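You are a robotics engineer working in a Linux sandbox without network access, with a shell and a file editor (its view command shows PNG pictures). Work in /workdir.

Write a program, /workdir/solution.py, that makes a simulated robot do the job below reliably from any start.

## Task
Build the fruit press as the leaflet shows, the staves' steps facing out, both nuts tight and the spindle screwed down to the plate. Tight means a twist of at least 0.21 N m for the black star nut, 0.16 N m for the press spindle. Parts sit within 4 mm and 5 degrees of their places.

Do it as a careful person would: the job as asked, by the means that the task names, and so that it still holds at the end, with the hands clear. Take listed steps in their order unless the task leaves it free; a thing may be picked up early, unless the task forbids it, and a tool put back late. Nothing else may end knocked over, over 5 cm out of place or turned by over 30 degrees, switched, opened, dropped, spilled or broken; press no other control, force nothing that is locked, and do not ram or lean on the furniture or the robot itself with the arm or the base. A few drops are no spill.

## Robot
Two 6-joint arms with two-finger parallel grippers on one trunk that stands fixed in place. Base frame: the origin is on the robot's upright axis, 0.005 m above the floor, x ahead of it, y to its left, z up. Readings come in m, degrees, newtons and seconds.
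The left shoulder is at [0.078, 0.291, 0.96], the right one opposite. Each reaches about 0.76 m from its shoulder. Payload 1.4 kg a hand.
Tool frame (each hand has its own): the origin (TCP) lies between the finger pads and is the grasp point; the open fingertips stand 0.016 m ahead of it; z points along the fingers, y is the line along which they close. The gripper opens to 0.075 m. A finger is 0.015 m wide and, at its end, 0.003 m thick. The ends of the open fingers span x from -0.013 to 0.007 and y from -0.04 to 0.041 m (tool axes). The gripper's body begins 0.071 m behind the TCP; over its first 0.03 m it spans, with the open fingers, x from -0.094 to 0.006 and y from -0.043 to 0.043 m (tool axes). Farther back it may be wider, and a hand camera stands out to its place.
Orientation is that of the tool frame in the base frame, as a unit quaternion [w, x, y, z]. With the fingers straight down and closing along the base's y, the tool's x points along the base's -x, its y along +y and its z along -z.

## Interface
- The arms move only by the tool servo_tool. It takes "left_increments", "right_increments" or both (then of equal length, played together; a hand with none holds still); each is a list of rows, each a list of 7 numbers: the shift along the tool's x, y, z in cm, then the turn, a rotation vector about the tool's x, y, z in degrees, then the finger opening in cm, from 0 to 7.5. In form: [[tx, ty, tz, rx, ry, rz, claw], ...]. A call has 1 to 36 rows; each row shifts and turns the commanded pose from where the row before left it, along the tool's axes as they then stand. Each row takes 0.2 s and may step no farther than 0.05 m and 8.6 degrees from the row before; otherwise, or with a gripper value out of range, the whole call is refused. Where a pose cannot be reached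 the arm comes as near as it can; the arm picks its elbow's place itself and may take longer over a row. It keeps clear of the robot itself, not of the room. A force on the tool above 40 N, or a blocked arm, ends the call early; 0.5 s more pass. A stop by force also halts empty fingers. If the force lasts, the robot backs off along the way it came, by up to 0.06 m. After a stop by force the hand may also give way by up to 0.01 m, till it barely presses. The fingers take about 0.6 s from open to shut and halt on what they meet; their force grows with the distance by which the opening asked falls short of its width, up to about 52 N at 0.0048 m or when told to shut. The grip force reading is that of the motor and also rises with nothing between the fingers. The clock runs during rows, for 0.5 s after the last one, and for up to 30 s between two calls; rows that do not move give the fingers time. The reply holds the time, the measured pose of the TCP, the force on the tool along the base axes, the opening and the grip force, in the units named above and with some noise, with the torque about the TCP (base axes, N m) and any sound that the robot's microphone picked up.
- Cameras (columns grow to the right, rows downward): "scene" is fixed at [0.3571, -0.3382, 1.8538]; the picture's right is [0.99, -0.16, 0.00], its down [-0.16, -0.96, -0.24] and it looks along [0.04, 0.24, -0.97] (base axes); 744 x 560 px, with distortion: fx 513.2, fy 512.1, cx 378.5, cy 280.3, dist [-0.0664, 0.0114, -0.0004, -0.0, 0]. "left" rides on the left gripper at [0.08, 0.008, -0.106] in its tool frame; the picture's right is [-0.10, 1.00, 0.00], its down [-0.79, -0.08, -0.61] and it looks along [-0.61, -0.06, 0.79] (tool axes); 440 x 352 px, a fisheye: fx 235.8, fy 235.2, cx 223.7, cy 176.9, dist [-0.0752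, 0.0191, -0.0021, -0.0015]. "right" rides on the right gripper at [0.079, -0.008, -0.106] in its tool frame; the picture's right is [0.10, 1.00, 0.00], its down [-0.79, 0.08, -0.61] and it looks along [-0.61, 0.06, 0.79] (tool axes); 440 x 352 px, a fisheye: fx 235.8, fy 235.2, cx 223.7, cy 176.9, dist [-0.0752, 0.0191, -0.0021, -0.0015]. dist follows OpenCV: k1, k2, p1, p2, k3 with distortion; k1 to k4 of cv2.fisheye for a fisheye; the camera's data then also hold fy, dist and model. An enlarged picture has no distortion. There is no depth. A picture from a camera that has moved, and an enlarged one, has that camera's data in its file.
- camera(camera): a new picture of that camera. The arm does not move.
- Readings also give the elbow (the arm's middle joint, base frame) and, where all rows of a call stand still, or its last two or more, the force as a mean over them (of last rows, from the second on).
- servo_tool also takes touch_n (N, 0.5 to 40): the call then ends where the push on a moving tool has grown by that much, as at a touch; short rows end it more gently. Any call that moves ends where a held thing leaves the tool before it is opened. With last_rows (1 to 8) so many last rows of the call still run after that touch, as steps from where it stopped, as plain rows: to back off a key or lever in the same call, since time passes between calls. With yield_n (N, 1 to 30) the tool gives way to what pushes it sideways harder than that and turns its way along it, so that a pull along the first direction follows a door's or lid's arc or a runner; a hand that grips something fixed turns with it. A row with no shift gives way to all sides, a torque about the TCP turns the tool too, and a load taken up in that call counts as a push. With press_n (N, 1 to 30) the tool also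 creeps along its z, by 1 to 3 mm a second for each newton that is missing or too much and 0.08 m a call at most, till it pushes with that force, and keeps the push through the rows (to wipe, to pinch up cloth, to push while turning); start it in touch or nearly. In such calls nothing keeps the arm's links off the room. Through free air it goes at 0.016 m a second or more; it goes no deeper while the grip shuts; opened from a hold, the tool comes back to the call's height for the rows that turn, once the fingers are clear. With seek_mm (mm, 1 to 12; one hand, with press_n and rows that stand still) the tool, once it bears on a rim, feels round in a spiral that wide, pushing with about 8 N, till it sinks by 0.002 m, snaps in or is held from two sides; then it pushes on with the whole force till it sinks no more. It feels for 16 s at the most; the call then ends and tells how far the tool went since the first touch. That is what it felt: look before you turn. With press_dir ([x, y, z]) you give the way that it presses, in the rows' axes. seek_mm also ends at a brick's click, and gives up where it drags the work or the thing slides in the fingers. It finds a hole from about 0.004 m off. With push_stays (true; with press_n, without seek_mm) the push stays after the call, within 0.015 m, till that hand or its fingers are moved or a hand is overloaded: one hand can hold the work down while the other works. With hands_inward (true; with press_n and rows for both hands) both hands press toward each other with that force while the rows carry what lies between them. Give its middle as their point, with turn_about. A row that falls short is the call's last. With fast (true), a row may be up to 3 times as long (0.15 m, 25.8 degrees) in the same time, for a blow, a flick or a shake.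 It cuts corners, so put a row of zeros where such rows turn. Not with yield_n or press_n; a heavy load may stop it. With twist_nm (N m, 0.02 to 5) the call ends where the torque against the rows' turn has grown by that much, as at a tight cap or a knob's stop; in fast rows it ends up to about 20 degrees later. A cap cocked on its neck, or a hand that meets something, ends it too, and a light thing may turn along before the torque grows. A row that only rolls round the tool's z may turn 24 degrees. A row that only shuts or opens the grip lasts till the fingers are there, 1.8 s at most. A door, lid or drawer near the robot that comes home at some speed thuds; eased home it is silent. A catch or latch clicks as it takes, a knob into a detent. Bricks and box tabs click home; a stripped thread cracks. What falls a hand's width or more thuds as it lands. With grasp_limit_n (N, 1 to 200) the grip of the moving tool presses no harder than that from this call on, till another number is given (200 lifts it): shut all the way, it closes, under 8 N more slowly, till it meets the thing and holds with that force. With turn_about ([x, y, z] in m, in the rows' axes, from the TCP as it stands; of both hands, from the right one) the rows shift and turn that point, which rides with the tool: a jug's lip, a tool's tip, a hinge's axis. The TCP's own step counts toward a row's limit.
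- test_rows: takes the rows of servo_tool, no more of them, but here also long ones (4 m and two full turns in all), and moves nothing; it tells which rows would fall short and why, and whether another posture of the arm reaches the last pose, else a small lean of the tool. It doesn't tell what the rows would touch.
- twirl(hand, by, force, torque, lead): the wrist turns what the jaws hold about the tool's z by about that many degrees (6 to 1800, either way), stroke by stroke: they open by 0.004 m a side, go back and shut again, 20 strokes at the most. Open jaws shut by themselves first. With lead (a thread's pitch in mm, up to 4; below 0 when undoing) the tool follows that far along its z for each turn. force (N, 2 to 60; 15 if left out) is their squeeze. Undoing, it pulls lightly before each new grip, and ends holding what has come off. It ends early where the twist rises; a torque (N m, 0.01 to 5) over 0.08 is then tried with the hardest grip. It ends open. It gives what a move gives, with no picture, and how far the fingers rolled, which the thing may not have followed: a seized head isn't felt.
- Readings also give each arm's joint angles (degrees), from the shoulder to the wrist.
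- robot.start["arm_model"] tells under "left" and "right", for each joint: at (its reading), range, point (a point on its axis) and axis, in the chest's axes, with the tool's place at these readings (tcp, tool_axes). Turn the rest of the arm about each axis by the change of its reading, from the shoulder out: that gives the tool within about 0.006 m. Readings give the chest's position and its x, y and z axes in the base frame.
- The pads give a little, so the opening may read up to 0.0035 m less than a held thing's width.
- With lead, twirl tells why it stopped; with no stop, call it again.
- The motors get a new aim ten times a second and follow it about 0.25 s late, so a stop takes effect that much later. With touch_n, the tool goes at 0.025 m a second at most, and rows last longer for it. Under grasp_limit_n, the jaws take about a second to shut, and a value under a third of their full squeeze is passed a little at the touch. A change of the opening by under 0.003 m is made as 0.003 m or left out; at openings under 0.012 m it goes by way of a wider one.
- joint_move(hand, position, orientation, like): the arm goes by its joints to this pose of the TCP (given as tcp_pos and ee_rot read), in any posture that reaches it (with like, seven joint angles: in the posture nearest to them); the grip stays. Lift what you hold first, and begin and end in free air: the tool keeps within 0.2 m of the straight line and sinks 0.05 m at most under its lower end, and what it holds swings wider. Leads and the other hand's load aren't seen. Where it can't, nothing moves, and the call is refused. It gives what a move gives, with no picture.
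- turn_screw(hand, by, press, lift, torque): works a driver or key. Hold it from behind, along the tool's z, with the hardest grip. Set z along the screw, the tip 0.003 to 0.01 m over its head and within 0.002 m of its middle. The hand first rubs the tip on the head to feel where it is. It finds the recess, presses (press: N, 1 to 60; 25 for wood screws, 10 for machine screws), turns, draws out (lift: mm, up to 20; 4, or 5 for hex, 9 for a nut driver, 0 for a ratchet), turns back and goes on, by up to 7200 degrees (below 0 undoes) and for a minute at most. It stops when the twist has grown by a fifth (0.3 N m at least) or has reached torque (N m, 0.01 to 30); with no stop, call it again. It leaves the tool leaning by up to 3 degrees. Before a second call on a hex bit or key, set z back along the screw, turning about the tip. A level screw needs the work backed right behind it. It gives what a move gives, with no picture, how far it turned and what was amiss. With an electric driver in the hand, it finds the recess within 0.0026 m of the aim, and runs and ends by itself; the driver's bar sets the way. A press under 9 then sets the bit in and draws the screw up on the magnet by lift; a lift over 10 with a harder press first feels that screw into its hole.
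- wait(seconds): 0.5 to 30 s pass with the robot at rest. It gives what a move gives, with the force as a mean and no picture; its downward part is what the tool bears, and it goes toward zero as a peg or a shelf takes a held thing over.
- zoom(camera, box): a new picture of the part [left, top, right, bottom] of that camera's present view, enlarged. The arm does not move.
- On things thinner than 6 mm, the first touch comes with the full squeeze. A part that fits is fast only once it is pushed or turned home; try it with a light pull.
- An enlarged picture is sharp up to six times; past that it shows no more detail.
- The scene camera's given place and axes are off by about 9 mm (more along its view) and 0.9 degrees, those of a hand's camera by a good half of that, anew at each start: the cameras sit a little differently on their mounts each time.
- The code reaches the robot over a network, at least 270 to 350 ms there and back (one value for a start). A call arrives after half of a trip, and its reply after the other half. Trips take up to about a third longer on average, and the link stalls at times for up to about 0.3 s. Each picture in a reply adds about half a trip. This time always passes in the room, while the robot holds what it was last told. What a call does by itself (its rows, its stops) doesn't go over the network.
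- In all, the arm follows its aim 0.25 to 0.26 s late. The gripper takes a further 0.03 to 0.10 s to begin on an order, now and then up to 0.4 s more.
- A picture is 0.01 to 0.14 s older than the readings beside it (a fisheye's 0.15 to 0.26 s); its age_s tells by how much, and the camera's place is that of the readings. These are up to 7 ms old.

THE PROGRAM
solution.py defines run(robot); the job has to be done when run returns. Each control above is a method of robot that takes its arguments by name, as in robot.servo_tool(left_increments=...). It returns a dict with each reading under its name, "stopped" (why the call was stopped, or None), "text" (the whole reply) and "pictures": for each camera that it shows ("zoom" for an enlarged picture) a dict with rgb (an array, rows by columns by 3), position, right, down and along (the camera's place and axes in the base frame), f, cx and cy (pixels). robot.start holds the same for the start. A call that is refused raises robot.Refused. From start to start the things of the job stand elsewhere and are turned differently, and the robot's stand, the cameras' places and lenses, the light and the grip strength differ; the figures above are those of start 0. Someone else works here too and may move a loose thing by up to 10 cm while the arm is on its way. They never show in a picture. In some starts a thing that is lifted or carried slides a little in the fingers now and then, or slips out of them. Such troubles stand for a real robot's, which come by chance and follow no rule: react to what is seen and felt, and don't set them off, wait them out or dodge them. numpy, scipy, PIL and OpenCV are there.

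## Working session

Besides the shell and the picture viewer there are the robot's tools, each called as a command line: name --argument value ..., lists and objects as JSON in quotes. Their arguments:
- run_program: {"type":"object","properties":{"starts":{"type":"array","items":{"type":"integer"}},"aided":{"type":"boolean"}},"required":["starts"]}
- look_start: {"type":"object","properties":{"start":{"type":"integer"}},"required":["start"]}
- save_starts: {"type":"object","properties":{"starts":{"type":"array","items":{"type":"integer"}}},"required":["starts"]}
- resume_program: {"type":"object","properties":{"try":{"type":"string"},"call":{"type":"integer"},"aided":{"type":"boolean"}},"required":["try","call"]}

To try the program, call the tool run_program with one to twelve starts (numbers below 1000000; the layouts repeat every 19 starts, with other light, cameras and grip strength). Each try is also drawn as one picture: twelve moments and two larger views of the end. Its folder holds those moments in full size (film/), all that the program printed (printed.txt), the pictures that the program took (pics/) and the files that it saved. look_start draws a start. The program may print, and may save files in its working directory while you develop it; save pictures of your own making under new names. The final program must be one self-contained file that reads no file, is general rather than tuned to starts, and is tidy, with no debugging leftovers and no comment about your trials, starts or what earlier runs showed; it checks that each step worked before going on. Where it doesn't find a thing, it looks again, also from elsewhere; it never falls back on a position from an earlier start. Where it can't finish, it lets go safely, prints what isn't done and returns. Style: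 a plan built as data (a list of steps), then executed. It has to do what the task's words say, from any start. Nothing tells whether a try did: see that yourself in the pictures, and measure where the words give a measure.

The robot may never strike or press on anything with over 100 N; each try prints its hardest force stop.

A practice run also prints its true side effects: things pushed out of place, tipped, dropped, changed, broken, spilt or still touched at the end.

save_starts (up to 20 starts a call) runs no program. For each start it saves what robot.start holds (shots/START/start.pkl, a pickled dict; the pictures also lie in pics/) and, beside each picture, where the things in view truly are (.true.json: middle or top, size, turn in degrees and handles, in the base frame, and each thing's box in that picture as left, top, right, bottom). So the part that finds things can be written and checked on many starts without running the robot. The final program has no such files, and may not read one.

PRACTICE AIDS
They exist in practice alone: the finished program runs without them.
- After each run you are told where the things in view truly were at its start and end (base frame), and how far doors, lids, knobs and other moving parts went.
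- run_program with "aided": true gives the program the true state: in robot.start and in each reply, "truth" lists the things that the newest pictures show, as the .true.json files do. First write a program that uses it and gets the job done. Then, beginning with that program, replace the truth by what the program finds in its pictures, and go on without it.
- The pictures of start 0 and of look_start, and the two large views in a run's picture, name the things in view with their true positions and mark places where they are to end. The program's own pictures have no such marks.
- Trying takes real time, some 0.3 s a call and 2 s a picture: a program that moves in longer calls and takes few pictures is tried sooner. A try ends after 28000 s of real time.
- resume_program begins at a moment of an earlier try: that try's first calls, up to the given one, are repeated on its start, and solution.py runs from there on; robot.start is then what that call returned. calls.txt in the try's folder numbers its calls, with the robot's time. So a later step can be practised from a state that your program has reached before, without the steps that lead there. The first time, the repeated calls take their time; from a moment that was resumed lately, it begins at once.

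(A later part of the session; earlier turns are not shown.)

```bash
cd /workdir; cat src/h_world.py
```

```text
# ---------------------------------------------------------------- what is known of the room

STOCK = [(RACK, 1), (BAR, 1), (PLATE, 1), (HOLDER, 1), (BLACK_HOOP, 1), (STAVE, 8), (CUP, 1), (STEEL_HOOP, 1),
         (SPINDLE, 1), (NUT, 2)]
SEEN_FIT = (0.5, 0.38)  # the least agreement of a thing that is there: on the table, and in the shade of the press


class World:
    """The arms, cameras and things, with one joint belief about where they all are."""

    def __init__(self, robot, plan):
        self.robot, self.belief = robot, Belief()
        self.steps = {step.kind: step for step in plan if step.places is not None}
        self.last_seen, self.surveyed = [], False
        self.arms = [Arm(robot, hand, self.belief) for hand in HANDS]
        self.eye = Eye(robot, "scene", Frame(camera_pose(robot.start["pictures"]["scene"])))
        self.belief.loosen(self.eye.frame, (7, 7, 14), 0.7)
        self.level = Frame(pose(0.74 * Z))
        self.things = [Thing(TRUNK, pose(), None)]
        self.table = self.base = self.leaflet = None
        self.parking = {arm: self.parking_posture(arm) for arm in self.arms}

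    def parking_posture(self, arm):
        """A folded posture, turned outward till the arm hides little from the scene camera."""
        postures = np.array([(yaw * np.sign(arm.root.T[1, 3]), -22, 100, 70, 0, 0) for yaw in (60, 80, 100, 115, 130)]) * DEG
        spots, lens = grid(np.linspace(0.25, 0.8, 8), np.linspace(-0.65, 0.55, 14), [0.75]), self.eye.frame.T[:3, 3]
        lines = (spots + np.linspace(0, 1, 25)[:, None, None] * (lens - spots)).reshape(-1, 3)
        hidden = [(cdist(lines, balls) < BALL_RADIUS).any(1).sum() for balls in arm.balls(arm.chain(postures), WIDE_OPEN)]
        return postures[np.argmin(hidden + 3 * np.arange(len(postures)))]

    def loose(self, kind):
        return [thing for thing in self.things if thing.kind is kind and thing.parent is self.level]

    def fitted(self, kind):
        return [thing for thing in self.things if thing.kind is kind and thing.parent is self.base]

    def at_rest(self):
        return [thing for thing in self.things if all(thing is not arm.held for arm in self.arms)]

    def reach(self, point):
        return min(norm((point - arm.root.T[:3, 3])[:2]) for arm in self.arms)

    def other(self, arm):
        return self.arms[arm is self.arms[0]]

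    def obstacles(self, arm):
        return [thing for thing in self.things if thing is not arm.held]

    def move(self, arm, q, alone=False):
        """Bring an arm to a posture, parking the other one first if it is in the way."""
        other = self.other(arm)
        way = route(arm, q, [*self.obstacles(arm), Shadow(other)])
        if not alone and (way is None or clearance(arm, q, [Shadow(other)]) < 0.015) and self.make_way(other):
            way = route(arm, q, [*self.obstacles(arm), Shadow(other)])
        if way is None:
            raise Blocked(f"the {arm.hand} arm finds no free way")
        arm.travel(way)
        if np.abs(arm.q - q).max() > 6 * DEG:
            raise Stopped(f"the {arm.hand} arm did not get where it was sent")

    def make_way(self, arm, alone=True):
        """Park an arm; gives whether it had to move."""
        away = norm(arm.q - self.parking[arm]) > 0.1 and not arm.held
        if away:
            self.move(arm, self.parking[arm], alone)
        return away

    def move_any(self, options, alone=False):
        """Make the first of some moves (arm, posture) for which there is a way; gives its arm, or None."""
        for arm, q in itertools.islice(options, 8):
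            with contextlib.suppress(Blocked):
                self.move(arm, q, alone)
                return arm
        return None

    def park(self):
        for arm in sorted(self.arms, key=lambda arm: -arm.tool.T[2, 3]):
            self.make_way(arm, alone=False)

    def pictures(self, eyes, points, margin=0.012):
        views = [view for view in (eye.at(points, margin) for eye in eyes) if view]
        for view in views:
            view.blockers = [body for arm in self.arms for body in arm.bodies]
        return views

    def frozen(self, views):
        """Make views independent of the arms' further moves."""
        blockers = [Frame(inv(self.level.T) @ body.T, self.level, body.mesh) for arm in self.arms for body in arm.bodies]
        for view in views:
            view.camera, view.blockers = Frame(inv(self.level.T) @ view.camera.T, self.level), blockers
        return views

    def look(self, eyes, bodies, reach=0.006, tries=1, regions=None):
        """Take pictures of some things and update the belief; gives how well the worst of them agrees."""
        regions = regions or [np.vstack([body.skin() for body in bodies])]
        views = [view for points in regions for view in self.pictures(eyes, points, 0.006 + reach)]
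        return best_fit(self.belief, views, bodies, self.things, reach, tries)

    def hidden(self, target, place, blockers):
        """The share of the lines of sight to the surroundings of a point that are cut off."""
        ends = target + 0.015 * np.array([X, Y, -X, -Y, Z, 3 * Z])[:, None]
        lines = ends + np.linspace(0.045, max(norm(place - target) - 0.06, 0.05), 30)[:, None] * unit(place - ends)
        return (room(lines, blockers, enough=0.005) < 0.002).mean()

    def peer(self, target, arms, distance, avoid=()):
        """Bring the camera of the handiest arm to where it looks down on a point, away from earlier viewpoints."""
        options = []
        for arm in arms:
            for q, place in zip(*viewpoints(arm, target, self.obstacles(arm), distance * np.array([1, 1.3, 1.7]), (-40, 0, 40))):
                way = unit(place - target)
                again = sum(np.exp(-norm(way - unit(old - target)) ** 2 / 0.3) for old in avoid)
                options.append((awkwardness(q) + 4 * norm(place - target) + 0.2 * norm(q - arm.q) + 3 * again - 3 * way[2], arm, q, place))
        options.sort(key=first)
        return self.move_any((arm, q) for _, arm, q, place in options if self.hidden(target + 0.04 * Z, place, self.things) < 0.5)

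    def watch(self, arm, target, postures=()):
        """Have the other hand's camera see where an arm works from the side; gives the cameras to use."""
        other, own = self.other(arm), unit(arm.eye.frame.T[:3, 3] - target)
        blockers, busy = [*self.obstacles(arm), Shadow(arm, 0)], Shadow(arm, 0.06, postures)

        def cost(place):
            return 3 * (unit(place - target) @ own) ** 4 + 4 * norm(place - target)

        q, places = viewpoints(other, target, [*self.things, busy], (0.24, 0.3, 0.38, 0.48, 0.6), (-40, 0, 40))
        costs = np.array([cost(place) for place in places]) + 0.5 * awkwardness(q) + 0.05 * norm(q - other.q, axis=1)
        options = sorted((costs[k] + 3 * self.hidden(target, places[k], blockers), k) for k in np.argsort(costs)[:120])
        here = other.eye.frame.T[:3, 3]
        staying = cost(here) + 3 * self.hidden(target, here, blockers) - 0.5
        if not other.eye.faces(target) or clearance(other, other.q, [busy]) < -0.01:
            staying = np.inf
        moves = [(other, q[k]) for total, k in options[:7] if total < staying]
        self.move_any(moves + [(other, self.parking[other])] * bool(staying == np.inf), alone=True)
        LOG("  watch", staying, options[:1], norm(other.eye.frame.T[:3, 3] - target), unit(other.eye.frame.T[:3, 3] - target) @ own)  # DEV
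        return [arm.eye, other.eye, self.eye]

    def work_area(self, round_point=None, radius=0.24):
        points = apply(self.table.T, grid(np.linspace(-0.36, 0.15, 18), np.linspace(-0.64, 0.64, 44), [0.0, 0.09]))
        return points if round_point is None else points[norm((points - round_point)[:, :2], axis=1) < radius]

    def locate_base(self, evidence, table, frame, height_doubt):
        """Move a frame that carries the base till the base agrees with the scene camera's pictures."""
        best = 0, self.belief.save()
        guesses = [guess for start in range(0, 360, 90)
                   for guess in evidence.candidates(BASE, [UPRIGHT], 2, table, (start + np.arange(0, 90, 7.5)) * DEG)]
        for _, T in sorted(guesses, key=first, reverse=True):
            frame.put(shifted(T, (frame.T - T)[2, 3] * Z), frame.parent)
            before = self.belief.reset(frame, (15, 15, height_doubt), (0, 0, 5)).save()
            best = max(best, (self.look([self.eye], [self.base], 0.025, 2), self.belief.save()), key=first)
            self.belief.restore(before)
            if best[0] > GOOD_FIT:
                break
        self.belief.restore(best[1])
        if best[0] < POOR_FIT:
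            raise Trouble("the press's base is nowhere to be seen")

    def find_furniture(self):
        for arm in self.arms:
            arm.travel([displaced(arm, arm.q, 0.1 * Z), self.parking[arm]])
        evidence = Evidence([self.eye.zoom((0, 0), self.eye.size)], self.level.T[2, 3])
        table = evidence.table()
        self.base = Thing(BASE, shifted(self.level.T, 1.8 * MM * Z), self.level)
        self.locate_base(evidence, table, self.level, 12)
        self.table = Thing(BENCH, shifted(table, (self.level.T - table)[2, 3] * Z), self.level)
        self.things[1:] = [self.base, self.table]
        views = self.frozen(evidence.views)
        yaws = bearing(table[:3, 0]) + np.arange(-130, -49, 5) * DEG
        guesses = [shifted(T, (self.level.T - T)[2, 3] * Z) for _, T in evidence.candidates(LEAFLET, [UPRIGHT], 3, table, yaws)]
        self.leaflet = max((self.try_pose(LEAFLET, T, views, 0.04) for T in guesses), key=lambda option: option[0].quality)[1]
        self.things.append(self.leaflet)

    def try_pose(self, kind, T, views, reach, tilt=0.0, instead=None):
        """Fit a supposed thing, maybe instead of a known one, to frozen views, leaving the belief alone."""
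        thing, belief = Thing(kind, T, self.level), Belief()
        turn = min(reach / kind.mesh.radius / DEG, 25)
        belief.loosen(thing, (reach / MM, reach / MM, tilt), (tilt, tilt, turn), pose(thing.centre()))
        for view in views:
            belief.loosen(view.camera, 0, 0.05 / norm(view.camera.T[:3, 3] - T[:3, 3]))
        return fit(belief, views, [thing], [other for other in self.things if other is not instead], reach, 160)[thing], thing

    def ways_round(self, kind, T, views, tilt, instead=None):
        """Fit a supposed thing as given, and then in the ways round that look much the same."""
        others = [T @ flip for flip in kind.flips if (T @ flip)[2, 2] > -0.7]
        return [self.try_pose(kind, turned, views, 0.004, tilt, instead) for turned in (T, *others)]

    def turned_round(self, eyes, thing):
        """Whether new pictures show a part the other way round than believed; the belief is put right."""
        if not thing.kind.flips:
            return False
        options = self.ways_round(thing.kind, thing.T, self.frozen(self.pictures(eyes, thing.skin())), 2, thing)
        result, likeliest = max(options, key=lambda option: support(option[0]))
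        LOG("  ways round", [round(support(option[0])) for option in options])  # DEV
        if support(result) < 1.1 * max(support(options[0][0]), 10):
            return False
        thing.put(likeliest.T, thing.parent)
        self.belief.reset(thing, 1.5, 2, pose(thing.centre()))
        return True

    def missing(self, kind):
        return dict(STOCK)[kind] - sum(thing.kind is kind for thing in self.things)

    def seats(self, kind):
        """The poses in which a kind of part can stand in its rack or holder, or sit on the press."""
        places = self.base.T @ self.steps[kind].places[::1 + kind.turns // 24 * 23] if kind in self.steps else []
        return [*[thing.T @ seat for thing in self.things for seat in SEATS.get((kind, thing.kind), ())], *places]

    def classify(self, thing):
        """Count a part as fitted if it sits at one of its places on the press, and else as loose."""
        if thing.kind in self.steps:
            step, local = self.steps[thing.kind], inv(self.base.T) @ thing.T
            thing.place = Frame(min(step.places, key=lambda T: norm(twist(inv(T) @ local) * np.repeat([1, 0.01], 3))), self.base)
            fitted = thing.sits_well(thread=step.thread)
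            thing.put(thing.T, self.base if fitted else self.level)
            thing.tight = thing.tight and thing.sits_well()

    def fit_table(self, views):
        self.things.remove(self.table)
        self.table.local = self.try_pose(BENCH, self.table.T, views, 0.03)[1].local
        self.things.append(self.table)

    def clear_views(self, views, thing, most=6):
        """The views that show a supposed thing best, from different sides."""
        skin, options, chosen = thing.skin(), [], []
        for view in views:
            uv = view.project(skin)
            if view.inside(uv).mean() > 0.5:
                others = [body for body in (*self.things, *view.blockers) if body is not self.table and view.overlap(body, thing)]
                depth = apply(inv(view.camera.T), skin)[:, 2]
                shown = (view.inside(uv) & (Rendering(view, others).cast(uv)[1] > depth)).mean()
                options.append([shown * np.sqrt(min(view.f / depth.mean(), 2000)), unit(view.camera.T[:3, 3] - skin[0]), view])
        while options and len(chosen) < most:
            options.sort(key=first)
            _, way, view = options.pop()
            chosen.append(view)
            for option in options:
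                option[0] *= 1 - 0.8 * np.exp(-norm(option[1] - way) ** 2 / 0.1)
        return chosen

    def recognise(self, kind, T, views, evidence):
        """Fit a supposed thing; gives its merit, from edges and colours, and the thing."""
        views = self.clear_views(views, Thing(kind, T, None))
        tilt = 0 if T[2, 2] > 0.99 and T[2, 3] < self.level.T[2, 3] + MM else 7
        options = [self.try_pose(kind, T, views, 0.007, tilt)]
        for turn in (45, 90, 135) if kind is STAVE and not tilt else ():
            if max(result.quality for result, _ in options) < GOOD_FIT:
                options.append(self.try_pose(kind, T @ yawed(turn * DEG), views, 0.007))
        T = max(options, key=lambda option: option[0].quality)[1].T
        result, thing = max(self.ways_round(kind, T, views, tilt), key=lambda option: support(option[0]))
        colour = evidence.score(kind, thing.T)
        LOG("   cand", kind.name, T[:3, 3], round(T[2, 2], 1), colour, *result)  # DEV
        return (result.count > 25) * min(result.quality, (result.quality + colour) * 0.62), thing

    def take_stock(self, views, thorough=False):
        """Add the missing things that frozen views show: upright, fallen or, if thorough, lying on other things."""
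        evidence = Evidence(views, self.level.T[2, 3])
        evidence.explain([thing for thing in self.things if thing is not self.table], views)
        for stage, (kind, _) in itertools.product(range(2 + thorough), STOCK):
            while self.missing(kind):
                sets = tumbled(kind) if stage == 2 else [kind.rests[stage:1 + 9 * stage] or kind.rests]
                guesses = [guess for rests in sets for guess in evidence.candidates(kind, rests, self.missing(kind) + 1 + stage % 2, self.table.T)]
                guesses += sorted(((evidence.score(kind, T), T) for T in self.seats(kind)), key=first)[-self.missing(kind) - 1:]
                options, found = [self.recognise(kind, T, views, evidence) for score, T in sorted(guesses, key=first)[-20:] if score > 0.1], []
                for merit, thing in sorted(options, key=first, reverse=True):
                    self.classify(thing)
                    if merit > FAIR_FIT and self.missing(kind) and self.plausible(thing):
                        found.append(thing)
                        self.things.append(thing)
                        self.may_have_moved(thing, 1.5, 3)
                if not found:
                    break
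                evidence.explain(found, views)

    def plausible(self, thing):
        """Whether a supposed thing rests on something and isn't inside anything."""
        points = np.vstack([thing.skin(), thing.centre()])
        if thing.parent is self.base:
            return room(points, self.fitted(thing.kind)) > -0.003
        solid = [other for other in self.things if other.kind not in (BENCH, LEAFLET) and (thing.kind, other.kind) not in SEATS]
        return room(points, solid) > -0.003 and room(points, self.things) < 0.005

    def may_have_moved(self, thing, mm, degrees):
        """Add doubt about where a thing stands; only one that lies askew may also have tilted."""
        askew = bool(thing.T[2, 2] < 0.9999)
        self.belief.loosen(thing, (mm, mm, 0.2 + askew), (2 * askew, 2 * askew, degrees), pose(thing.centre()))

    def search(self, everywhere):
        """Look for missing parts: round where they were last seen, and then maybe all over the table."""
        spots = apply(self.table.T, grid((-0.29, -0.06), np.linspace(-0.5, 0.5, 6), [0.02]))
        for target in self.last_seen + everywhere * sorted(spots, key=norm):
            if not any(map(self.missing, self.steps)):
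                break
            views, places = [], []
            while len(places) < 2 and (arm := self.peer(target, self.arms, 0.33, places)):
                places.append(arm.eye.frame.T[:3, 3])
                views += self.frozen(arm.eye.tiles(self.work_area(target)))
            self.park()
            self.take_stock(views + self.frozen(self.eye.tiles(self.work_area())), thorough=True)
            LOG("  searched", target, len(places), [kind.name for kind in self.steps if self.missing(kind)])  # DEV
            CHECKPOINT(self, "search", views)  # DEV
        self.last_seen = []

    def forget(self, thing):
        if thing is not self.base:
            self.things.remove(thing)
            self.last_seen.append(np.r_[thing.centre()[:2], self.level.T[2, 3] + 0.04])

    def check(self, things):
        """Look closely at some things that stand together, and forget those that aren't there; a lost part may cover a stand."""
        arm = self.peer(np.mean([thing.centre() for thing in things], 0), self.arms, 0.26)
        for thing in things:
            fitted = thing.parent is self.base
            self.may_have_moved(thing, *((1, 1.5) if fitted else (4, 8)))
            least = 0.25 if thing.kind in (RACK, HOLDER) and any(map(self.missing, self.steps)) else SEEN_FIT[fitted]
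            if self.look([self.eye, *([arm.eye] if arm else [])], [thing, self.base][:1 + fitted], 0.008, 4) > least:
                self.classify(thing)
            else:
                self.forget(thing)
            LOG("  checked", thing.kind.name, thing in self.things, thing.parent is self.base, thing.place and thing.off() / np.repeat([MM, DEG], 3))  # DEV

    def review(self):
        """See whether everything still is where it is believed to be, and search for what isn't."""
        self.may_have_moved(self.base, 1, 0.5)
        if self.look([self.eye], [self.base], 0.008, 2) < FAIR_FIT:
            self.park()
            self.may_have_moved(self.base, 10, 5)
            if self.look([self.eye], [self.base], 0.025, 4) < FAIR_FIT:
                self.locate_base(Evidence([self.eye.zoom((0, 0), self.eye.size)], self.level.T[2, 3]), self.table.T, self.base, 0)
        self.search(everywhere=False)
        views = self.frozen(self.eye.tiles(self.work_area()))
        for thing in [thing for thing in self.things if thing.kind in dict(STOCK)]:
            result, seen = self.try_pose(thing.kind, thing.T, views, 0.004, instead=thing)
            if result.count > 60 and (result.quality < SEEN_FIT[thing.parent is self.base] or norm(seen.centre() - thing.centre()) > 0.006):
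                LOG("  suspect", thing.kind.name, *result, (seen.centre() - thing.centre()) / MM)  # DEV
                self.check([thing])
        self.search(everywhere=True)

    def calibrate(self, arm):
        """Learn where a hand's camera sits and how far the joints' readings are off; gives views of the table."""
        for opening, reach in ((WIDE_OPEN, 0.014), (0.025, 0.004), (WIDE_OPEN, 0.003)):
            arm.grip(opening)
            tips = np.vstack([apply(finger.T, finger.mesh.points[:16]) for finger in arm.fingers])
            best_fit(self.belief, [arm.eye.at(tips, 0.015)], arm.fingers, [arm.tool], reach, 3 if reach > 0.01 else 1)
        target, seen, views = apply(self.base.T, (0, -0.01, 0.07)), [], []
        for attempt in range(10):
            q, place = viewpoints(arm, target, [*self.things, Shadow(self.other(arm), 0.04)], (0.33, 0.42, 0.52), (-50, 0, 50) if seen else (0,))
            high = arm.balls(arm.chain(q), WIDE_OPEN)[..., 2].min(1) > self.base.T[2, 3] + (0.24 if len(seen) > 2 else 0.28)
            q, place = q[high], place[high]
            fresh = cdist(q * [1.5, 1, 1, 1.5, 1.5, 0.6], np.array(seen) * [1.5, 1, 1, 1.5, 1.5, 0.6]).min(1) if seen else -np.abs(q[:, 4:]).sum(1)
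            self.move_any((arm, posture) for posture in q[np.argsort(awkwardness(q) + 2 * norm(place - target, axis=1) - fresh)])
            seen.append(arm.q)
            reach = np.clip(2 * self.belief.doubt(self.base, arm.eye.frame), 0.006, 0.05)
            quality = self.look([arm.eye], [self.base], reach, 8)
            LOG("  cal", arm.hand, arm.q / DEG, reach / MM, quality, arm.offsets() / DEG)  # DEV
            if attempt > 2 and quality > POOR_FIT:
                views.append(self.frozen(arm.eye.tiles(self.work_area(target, 0.36))))
            if len(views) == 3:
                return sum(views, [])
        raise Trouble(f"the {arm.hand} hand's camera does not recognise the base")

    def survey(self):
        self.find_furniture()
        views = []
        for arm in self.arms:
            views += self.calibrate(arm)
            side = np.sign((inv(self.table.T) @ arm.root.T)[1, 3] - (inv(self.table.T) @ self.other(arm).root.T)[1, 3])
            for aside in (0.2, 0.38):
                target = apply(self.table.T, (-0.2, (inv(self.table.T) @ self.base.T)[1, 3] + aside * side, 0.03))
                if self.peer(target, [arm], 0.34):
                    views += self.frozen(arm.eye.tiles(self.work_area(target)))
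            self.park()
        self.look([self.eye], [self.base])
        views += self.frozen(self.eye.tiles(self.work_area()))
        CHECKPOINT(self, "survey", views)  # DEV
        self.fit_table(views)
        self.take_stock(views)
        self.surveyed = True
```

```bash
cd /workdir; cat src/k_reach.py src/z_main.py src/j_screw.py
```

```text
# ---------------------------------------------------------------- parts that the hands can't get at

RAKE_GRASPS = [4, 7, 10, 12, len(PLATE.grasps) // 2 + 4, len(PLATE.grasps) // 2 + 8]


def pull_base(world, shift, crowd):
    """Clear the way and pull the base nearer by its spout, in short strokes."""
    base, parts = world.base, movable(world)
    others = [thing for thing in world.things if thing not in (base, *parts) and thing.kind is not CUP]
    costs = true_costs(world, BASE, base.T, rough_costs(world, BASE, base.T[None])[0], 0.005, [*LIFT, pose(shift)], others)
    if costs.min() == np.inf:
        return
    k, number = np.unravel_index((costs - np.tile(LEANS, 2)).argmin(), costs.shape)
    arm, strokes = world.arms[k], 1 + int(norm(shift) / 0.055)
    q = arm.solve(poses(grid((0, 0.5, 1), (0, 0.04)) @ [shift, Z], np.eye(3)) @ base.T @ BASE.grasps[number])
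    for thing in sorted(parts, key=lambda thing: world.reach(thing.centre())):
        if thing in crowd or clearance(arm, q, [thing], 0.045).min() < 0.004:
            set_aside(world, thing, [apply(base.T, -0.1 * Y) + shift])
    world.make_way(world.other(arm))
    for _ in range(strokes):
        reach_for(world, arm, base, number)
        tug(world, arm, shift / strokes)


def tug(world, arm, shift):
    """Pinch the base, pull with no more force than it takes, and let go."""
    base, opening, goal = world.base, arm.opening, shifted(arm.tool.T, shift)
    arm.grip(0)
    for force in range(2, 25, 3):
        rest = (goal - arm.tool.T)[:3, 3] @ unit(shift)
        LOG("  pull", force, rest / MM, arm.width / MM, arm.miss(goal, (0, 0, 0)) / np.repeat([MM, DEG], 3))  # DEV
        if rest < 0.004 or not grasps_that_fit(arm, BASE).any():
            break
        path = arm.toward(np.array([shifted(goal, -back * unit(shift)) for back in np.linspace(rest, 0.001, 16)]))
        arm.follow(path, False, np.array([arm.strain(force * unit(shift), (0, 0, 0), q) for q in path]))
    base.put(shifted(base.T, (shift + (arm.tool.T - goal)[:3, 3]) * (1, 1, 0)), world.level)
    arm.relax()
    arm.grip(opening)
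    arm.lift()
    see(world, [arm.eye, world.eye], base, 6, 5)


def drag(world, thing, plan):
    """Lower the shut fingers or the held plate behind a part, and draw it over the table."""
    arm, before = plan.arm, thing.centre()
    world.make_way(world.other(arm))
    arm.grip(0)
    world.move(arm, arm.solve(shifted(plan.start, 0.04 * Z)))
    see(world, [arm.eye, world.eye], thing)
    start = shifted(plan.start, thing.centre() - before)
    arm.settle(shifted(start, 0.025 * Z), tolerance((1.5, 1.5, 4), 5), plan.hook, 5)
    arm.glide(start, 0.004)
    arm.settle(start, tolerance((4, 4, 1.5), 6), plan.hook, 3)
    end = shifted(start, plan.slack + plan.shift)
    arm.glide(shifted(end, -0.005 * Z), 0.003, learn=False)
    thing.put(shifted(thing.T, plan.shift), world.level)
    arm.glide(shifted(end, -0.8 * plan.slack), 0.003, learn=False)
    arm.lift()
    see(world, [arm.eye, world.eye], thing, 9, 15)


def drag_near(world, thing, arms, limit):
    """Drag a part, while there is a way that costs less than `limit`; gives whether it can then be picked up."""
    for _ in range(4):
        plan = plan_drag(world, thing, slides(world, thing), arms, arms[0].held and arms[0].held.local)
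        if plan is None or plan.cost > limit:
            return False
        drag(world, thing, plan)
        if pick_costs(world, thing).min() < np.inf:
            return True
    return False


def rake_near(world, thing):
    """Draw a far part near with the plate, held by its stem; gives whether there was a way to try."""
    options = slides(world, thing)
    plans = [(plan_drag(world, thing, options, world.arms, inv(PLATE.grasps[number])), number) for number in RAKE_GRASPS]
    for plan, number in sorted(filter(first, plans), key=lambda option: option[0].cost + PLATE.costs[option[1]] / 5):
        bias = np.full((2, len(PLATE.grasps)), np.inf)
        bias[world.arms.index(plan.arm), number + len(LEANS) * np.arange(len(ROUND))] = 0
        goals = shifted(plan.start, 0.04 * Z) @ inv(PLATE.grasps[number]) @ yawed(np.array(ROUND) * DEG)
        if plan_carry(world, world.loose(PLATE), goals, [], bias.ravel()):
            take(world, PLATE, goals, [], bias.ravel())
            drag_near(world, thing, [plan.arm], np.inf)
            put_down(world, plan.arm, shun=[thing.centre()])
            return True
    return False


def draw_near(world, thing):
    """Bring a part nearer with the fingers or with the plate; gives whether there was a way to try."""
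    before = thing.centre()
    if drag_near(world, thing, world.arms, 6) or (thing.kind is not PLATE and world.loose(PLATE) and rake_near(world, thing)):
        return True
    return drag_near(world, thing, world.arms, np.inf) or norm(thing.centre() - before) > 0.01


def free_part(world, thing, plan_for):
    """Drag a part nearer if it can't be picked up; move what else keeps `plan_for` from finding a carry."""
    near = pick_costs(world, thing).min() < np.inf
    gaps = {other: cdist(other.skin(), thing.skin()).min() for kind in world.steps for other in world.loose(kind) if other is not thing}
    for other in sorted(gaps, key=gaps.get):
        if (near or pick_costs(world, thing, without=[other]).min() < 6) and pick_costs(world, other).min() < np.inf:
            world.things.remove(other)
            carry = plan_for([thing])
            world.things.append(other)
            if carry:
                return set_aside(world, other, [thing.centre(), carry.to[:3, 3]])
    if draw_near(world, thing):
        return None
    for other in sorted((other for other in gaps if gaps[other] < 0.12), key=gaps.get):
        if pick_costs(world, other).min() < np.inf:
            return set_aside(world, other, [thing.centre()])
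        if draw_near(world, other):
            return None
    world.forget(thing)
    raise Hopeless(f"no hand can bring the {thing.kind.name} to its place")


# ---------------------------------------------------------------- the job

Step = namedtuple("Step", "what skill kind count places gates degrees thread pitch torque", defaults=(None, 1, None, (), 1.5, 0, 0, 0))


def turned(count, *place, phase=0):
    """Poses at a place on the press (mm), evenly turned."""
    return yawed((phase + np.arange(count) * 360 / count) * DEG, np.array(place) * MM)


POCKETS = turned(8, 0, 0, 0) @ pose(np.array([0, 58.5, 60]) * MM)
POST_ENDS = np.vstack([turned(24, x, 0, 194) for x in (-102, 102)])
PLAN = [
    Step("the cup under the spout", slide_in, CUP, 1, turned(24, 0, -115, 14.2)),
    *[Step(f"stave {k} in its pocket, step outward", insert_stave, STAVE, k, POCKETS, [(16, 0.7)]) for k in range(1, 9)],
    Step("the black hoop round the staves' feet", insert, BLACK_HOOP, 1, turned(2, 0, 0, 76, phase=90), [(79, 2), (57, 0.9)]),
    Step("the steel hoop on the staves' steps", insert, STEEL_HOOP, 1, turned(2, 0, 0, 133, phase=90), [(22, 1.3)]),
    Step("the plate in the basket", insert, PLATE, 1, turned(24, 0, 0, 76), [(79, 1.3)]),
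    Step("the crossbar on the posts", insert, BAR, 1, turned(2, 0, 0, 178), [(27, 0.7)], (1, 1, 0.4)),
    Step("the first nut on its thread", start_thread, NUT, 1, POST_ENDS, [(11, 0.7)], thread=7.6, pitch=1.25),
    Step("the first nut tight", tighten, NUT, 1, pitch=1.25, torque=0.21),
    Step("the second nut on its thread", start_thread, NUT, 2, POST_ENDS, [(11, 0.7)], thread=7.6, pitch=1.25),
    Step("the second nut tight", tighten, NUT, 2, pitch=1.25, torque=0.21),
    Step("the spindle in its thread", start_thread, SPINDLE, 1, turned(24, 0, 0, 173), [(27, 0.9)], thread=16.8, pitch=4),
    Step("the spindle tight on the plate", tighten, SPINDLE, 1, pitch=4, torque=0.16),
]


def undone(world):
    return [step for step in PLAN if sum(thing.tight or not step.torque for thing in world.fitted(step.kind)) < step.count]


def free_hands(world):
    """Put down what the hands still hold, or leave it where it is half in its place, and get the fingers clear."""
    for arm in world.arms:
        if thing := arm.held:
            arm.grip(0, thing.kind.squeeze)
            if not grasps_that_fit(arm, thing.kind).any() and arm.width < 0.0025:
                world.forget(thing)
                thing.put(thing.T, world.level)
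                arm.held = None
            elif thing.place and thing.sits_well(thread=world.steps[thing.kind].thread):
                let_go(world, arm, thing.T, world.base)
            else:
                with contextlib.suppress(Trouble):
                    inspect(world, arm, [arm.eye, world.eye], [thing], 0.008)
                try:
                    put_down(world, arm, shun=world.last_seen or None)
                except Blocked:
                    set_down_here(world, arm)
        if clearance(arm, arm.q, world.things) < 0.012:
            arm.grip(max(arm.opening, arm.width + 0.006 * (arm.width > arm.opening + 0.002)))
            arm.travel([displaced(arm, arm.q, height * Z) for height in (0.015, 0.04)])


def audit(world):
    """Look closely at all that is fitted."""
    for kind in world.steps:
        for thing in world.fitted(kind) if kind is NUT else ():
            world.check([thing])
        if kind not in (NUT, STAVE):
            world.check(world.fitted(kind))
    world.park()
    world.review()
    world.park()


def run(robot):
    world, setbacks, shaken = World(robot, PLAN), Counter(), False
    while True:
        what = "".join(step.what for step in undone(world)[:1]) or "the last check"
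        try:
            if not world.surveyed:
                world.survey()
            if shaken:
                free_hands(world)
                for thing in world.things:
                    world.classify(thing)
                world.park()
            world.review()
            CHECKPOINT(world, f"step{len(PLAN) - len(undone(world))}")  # DEV
            shaken = False
            if steps := undone(world):
                steps[0].skill(world, steps[0])
                continue
            audit(world)
            if not undone(world):
                return print("The press is built.")
            raise Trouble("not everything sits well")
        except (Trouble, robot.Refused) as trouble:
            print(f"Setback with {what}: {trouble}")
            LOG("TROUBLE", what, trouble, TRACE())  # DEV
            shaken = True
            setbacks[what] += 3 if isinstance(trouble, Hopeless) else 1
            if setbacks[what] > 8:
                break
    for tidy_up in (free_hands, World.park):
        with contextlib.suppress(Trouble, robot.Refused):
            tidy_up(world)
    print("Not done:", "; ".join(step.what for step in undone(world)) or what)


# ---------------------------------------------------------------- screwing: the leaning hand swings round like a spanner

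FLAT = 45 * DEG


def on_axis(thing, height, yaw):
    return thing.place.T @ yawed(yaw, np.multiply.outer(height, Z))


def swing_costs(arm, thing, tools, obstacles):
    q, others = arm.solve(tools), [other for other in obstacles if other is not thing]
    return np.where(clearance(arm, q, others, thing.kind.widths[0] + 0.016) > 0.001, awkwardness(q), np.inf)


def best_swing(world, thing, obstacles):
    """The easiest long strokes on a part: their cost, the arm, the grasp and the range of yaws."""
    yaws, options = np.arange(0, 360, 5) * DEG, []
    for arm, grasp in itertools.product(world.arms, thing.kind.grasps[4:len(LEANS)]):
        cost = np.max([swing_costs(arm, thing, on_axis(thing, z, yaws) @ grasp, obstacles) for z in (0, thing.off()[2] + 0.02)], 0)
        for count in (10, 19, 28):
            worst = ndimage.maximum_filter1d(cost, count, mode="wrap", origin=-(count // 2))
            low = yaws[worst.argmin()]
            options.append((worst.min() + 25 / count, arm, grasp, low, low + yaws[count - 1]))
    return min(options, key=first)


def screwing_cost(world):
    """A cost that is high where a nut or the spindle will be hard to turn, with the base where it stands."""
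    built, total = [thing for thing in world.things if thing.kind not in world.steps], 0
    for kind, step in world.steps.items():
        for place in {tuple(T[:3, 3]): T for T in step.places}.values():
            built.append(Thing(kind, world.base.T @ shifted(place, step.thread * MM * Z), None))
            built[-1].place = Frame(place, world.base)
            if step.thread:
                cost, _, grasp, *_ = best_swing(world, built[-1], built)
                total += np.interp(cost, (1.3, 2.6, 4), (0, 8, 50)) + np.interp(np.arccos(-grasp[2, 2]) / DEG, (66, 78, 84), (0, 6, 45))
    return total


def stroke(arm, thing, angle, pitch=0.0, press=0.0):
    """Turn the tool about a part's thread, following its pitch (mm)."""
    axis = thing.place.T
    yaws = np.linspace(0, angle, int(abs(angle) / (6.5 * DEG)) + 2)
    yaws = np.r_[yaws[1] / 2, yaws[1:-1], angle - yaws[1] / 2, angle - yaws[1] / 5, angle]
    path = arm.toward(on_axis(thing, yaws * pitch * MM / (2 * np.pi), yaws) @ inv(axis) @ arm.tool.T)
    arm.follow(path, False, np.array([arm.strain(-press * Z, (0, 0, 0), q) for q in path]))


def start_thread(world, step):
    """Set the part on its thread and give it a first turn."""
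    (entry, play), = step.gates
    places = free_places_of(world, step)
    cramped = sum(np.minimum(rough_costs(world, step.kind, world.base.T @ places @ yawed(-turn * DEG, step.thread * MM * Z)), 2) for turn in (20, 50))
    fitting = fetch(world, step.kind, places, [(entry + 25) * MM * Z, step.thread * MM * Z], cramped.reshape(len(places), -1))
    arm, thing = fitting.arm, fitting.thing
    for _ in range(6):
        fitting.line_up(entry * MM, play, step.degrees)
        fitting.dip(max(entry - 6, step.thread - 0.6) * MM)
        if entry - 6 > step.thread:
            fitting.work_down(step.thread * MM)
        fitting.look(0.004)
        yaws = -np.arange(0, 65, 5) * DEG
        costs = swing_costs(arm, thing, holding(arm, on_axis(thing, thing.off()[2], yaws)), [*world.things, Shadow(world.other(arm), 0.04)])
        stroke(arm, thing, yaws[np.cumprod(costs[1:] < max(1.5, costs[0] + 0.5)).sum()], step.pitch, press=2)
        fitting.look(0.004)
        LOG("  started", costs, arm.q / DEG, thing.off() / np.repeat([MM, DEG], 3))  # DEV
        if thing.off()[2] < (step.thread + 1.6) * MM and norm(thing.off()[:2]) < 0.0018:
            fitting.release(thing.off()[2])
            fitting.look(0.004)
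            return arm.lift(0.025)
        arm.glide(fitting.tool_at((entry + 12) * MM * Z), 0.004, False)
        fitting.look(0.008)
    raise Trouble(f"the {thing.kind.name} does not take its thread")


def tighten(world, step):
    """Turn a started part down, stroke by stroke, till it holds back well over the torque asked.

    The squeeze is limited so that the fingers slip, or are pried apart by the flats, before the thread is overloaded.
    """
    thing = next(thing for thing in world.fitted(step.kind) if not thing.tight)
    cost, arm, grasp, low, high = best_swing(world, thing, world.things)
    if cost == np.inf:
        raise Hopeless(f"no hand has room to turn the {thing.kind.name}")
    fitting, width, pitch = Fitting(world, arm, thing), thing.kind.widths[0], step.pitch * MM

    def next_hold():
        yaw = high + min(wrap(thing.off()[5] - high + 15 * DEG, FLAT) - 15 * DEG, 2 * DEG)
        return on_axis(thing, thing.off()[2], yaw) @ grasp

    def still_to_swing():
        return wrap(bearing((inv(thing.place.T) @ arm.tool.T @ inv(grasp))[:3, 0]) - low)

    arm.grip(width + 0.016)
    fitting.come(shifted(next_hold(), 0.02 * Z), arm.solve(on_axis(thing, thing.off()[2] / 2, np.linspace(low, high, 5)) @ grasp))
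    arm.glide(next_hold())
    reckoned, strained = thing.off()[2], 0
    for count in range(70):
        arm.settle(next_hold(), tolerance((3, 3, 2), (3, 3, 6)))
        arm.regain()
        arm.grip(0, np.clip(2 - reckoned / pitch, 0.5, 1.45) / width)
        if abs(arm.width - width) > 0.004:
            raise Trouble(f"the fingers did not close properly on the {thing.kind.name}")
        height, rest, narrowest = thing.off()[2], still_to_swing(), arm.width
        while rest > DEG and not thing.tight:
            angle = min(max((reckoned / pitch - 0.35) * 2 * np.pi, 11 * DEG), rest)
            stroke(arm, thing, -angle, step.pitch, press=2 * (count < 2))
            advance = angle / (2 * np.pi) * pitch
            rest, height, reckoned, narrowest = rest - angle, height - advance, reckoned - advance, min(narrowest, arm.width)
            if height < 0.002:
                strained += arm.torque[2] > step.torque + 0.18
                thing.tight = strained > 2 or arm.width > narrowest + 0.0011
            LOG("  stroke", count, angle / DEG, height / MM, reckoned / MM, arm.torque, arm.width / MM)  # DEV
        thing.put(on_axis(thing, height, low + still_to_swing()), world.base)
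        world.belief.reset(thing, (0.3, 0.3, 1), (0.3, 0.3, 3))
        arm.grip(width + 0.016)
        if thing.tight:
            arm.lift(0.025)
            world.belief.loosen(world.base, (1, 1, 0), (0, 0, 1))
            return fitting.look(0.004)
        stroke(arm, thing, high - low - still_to_swing())
        if count % 3 == 0:
            fitting.look(0.003)
            reckoned += (thing.off()[2] - reckoned) / 2
            if thing.off()[2] > reckoned + 0.002:
                break
    raise Trouble(f"the {thing.kind.name} does not get tight")
```

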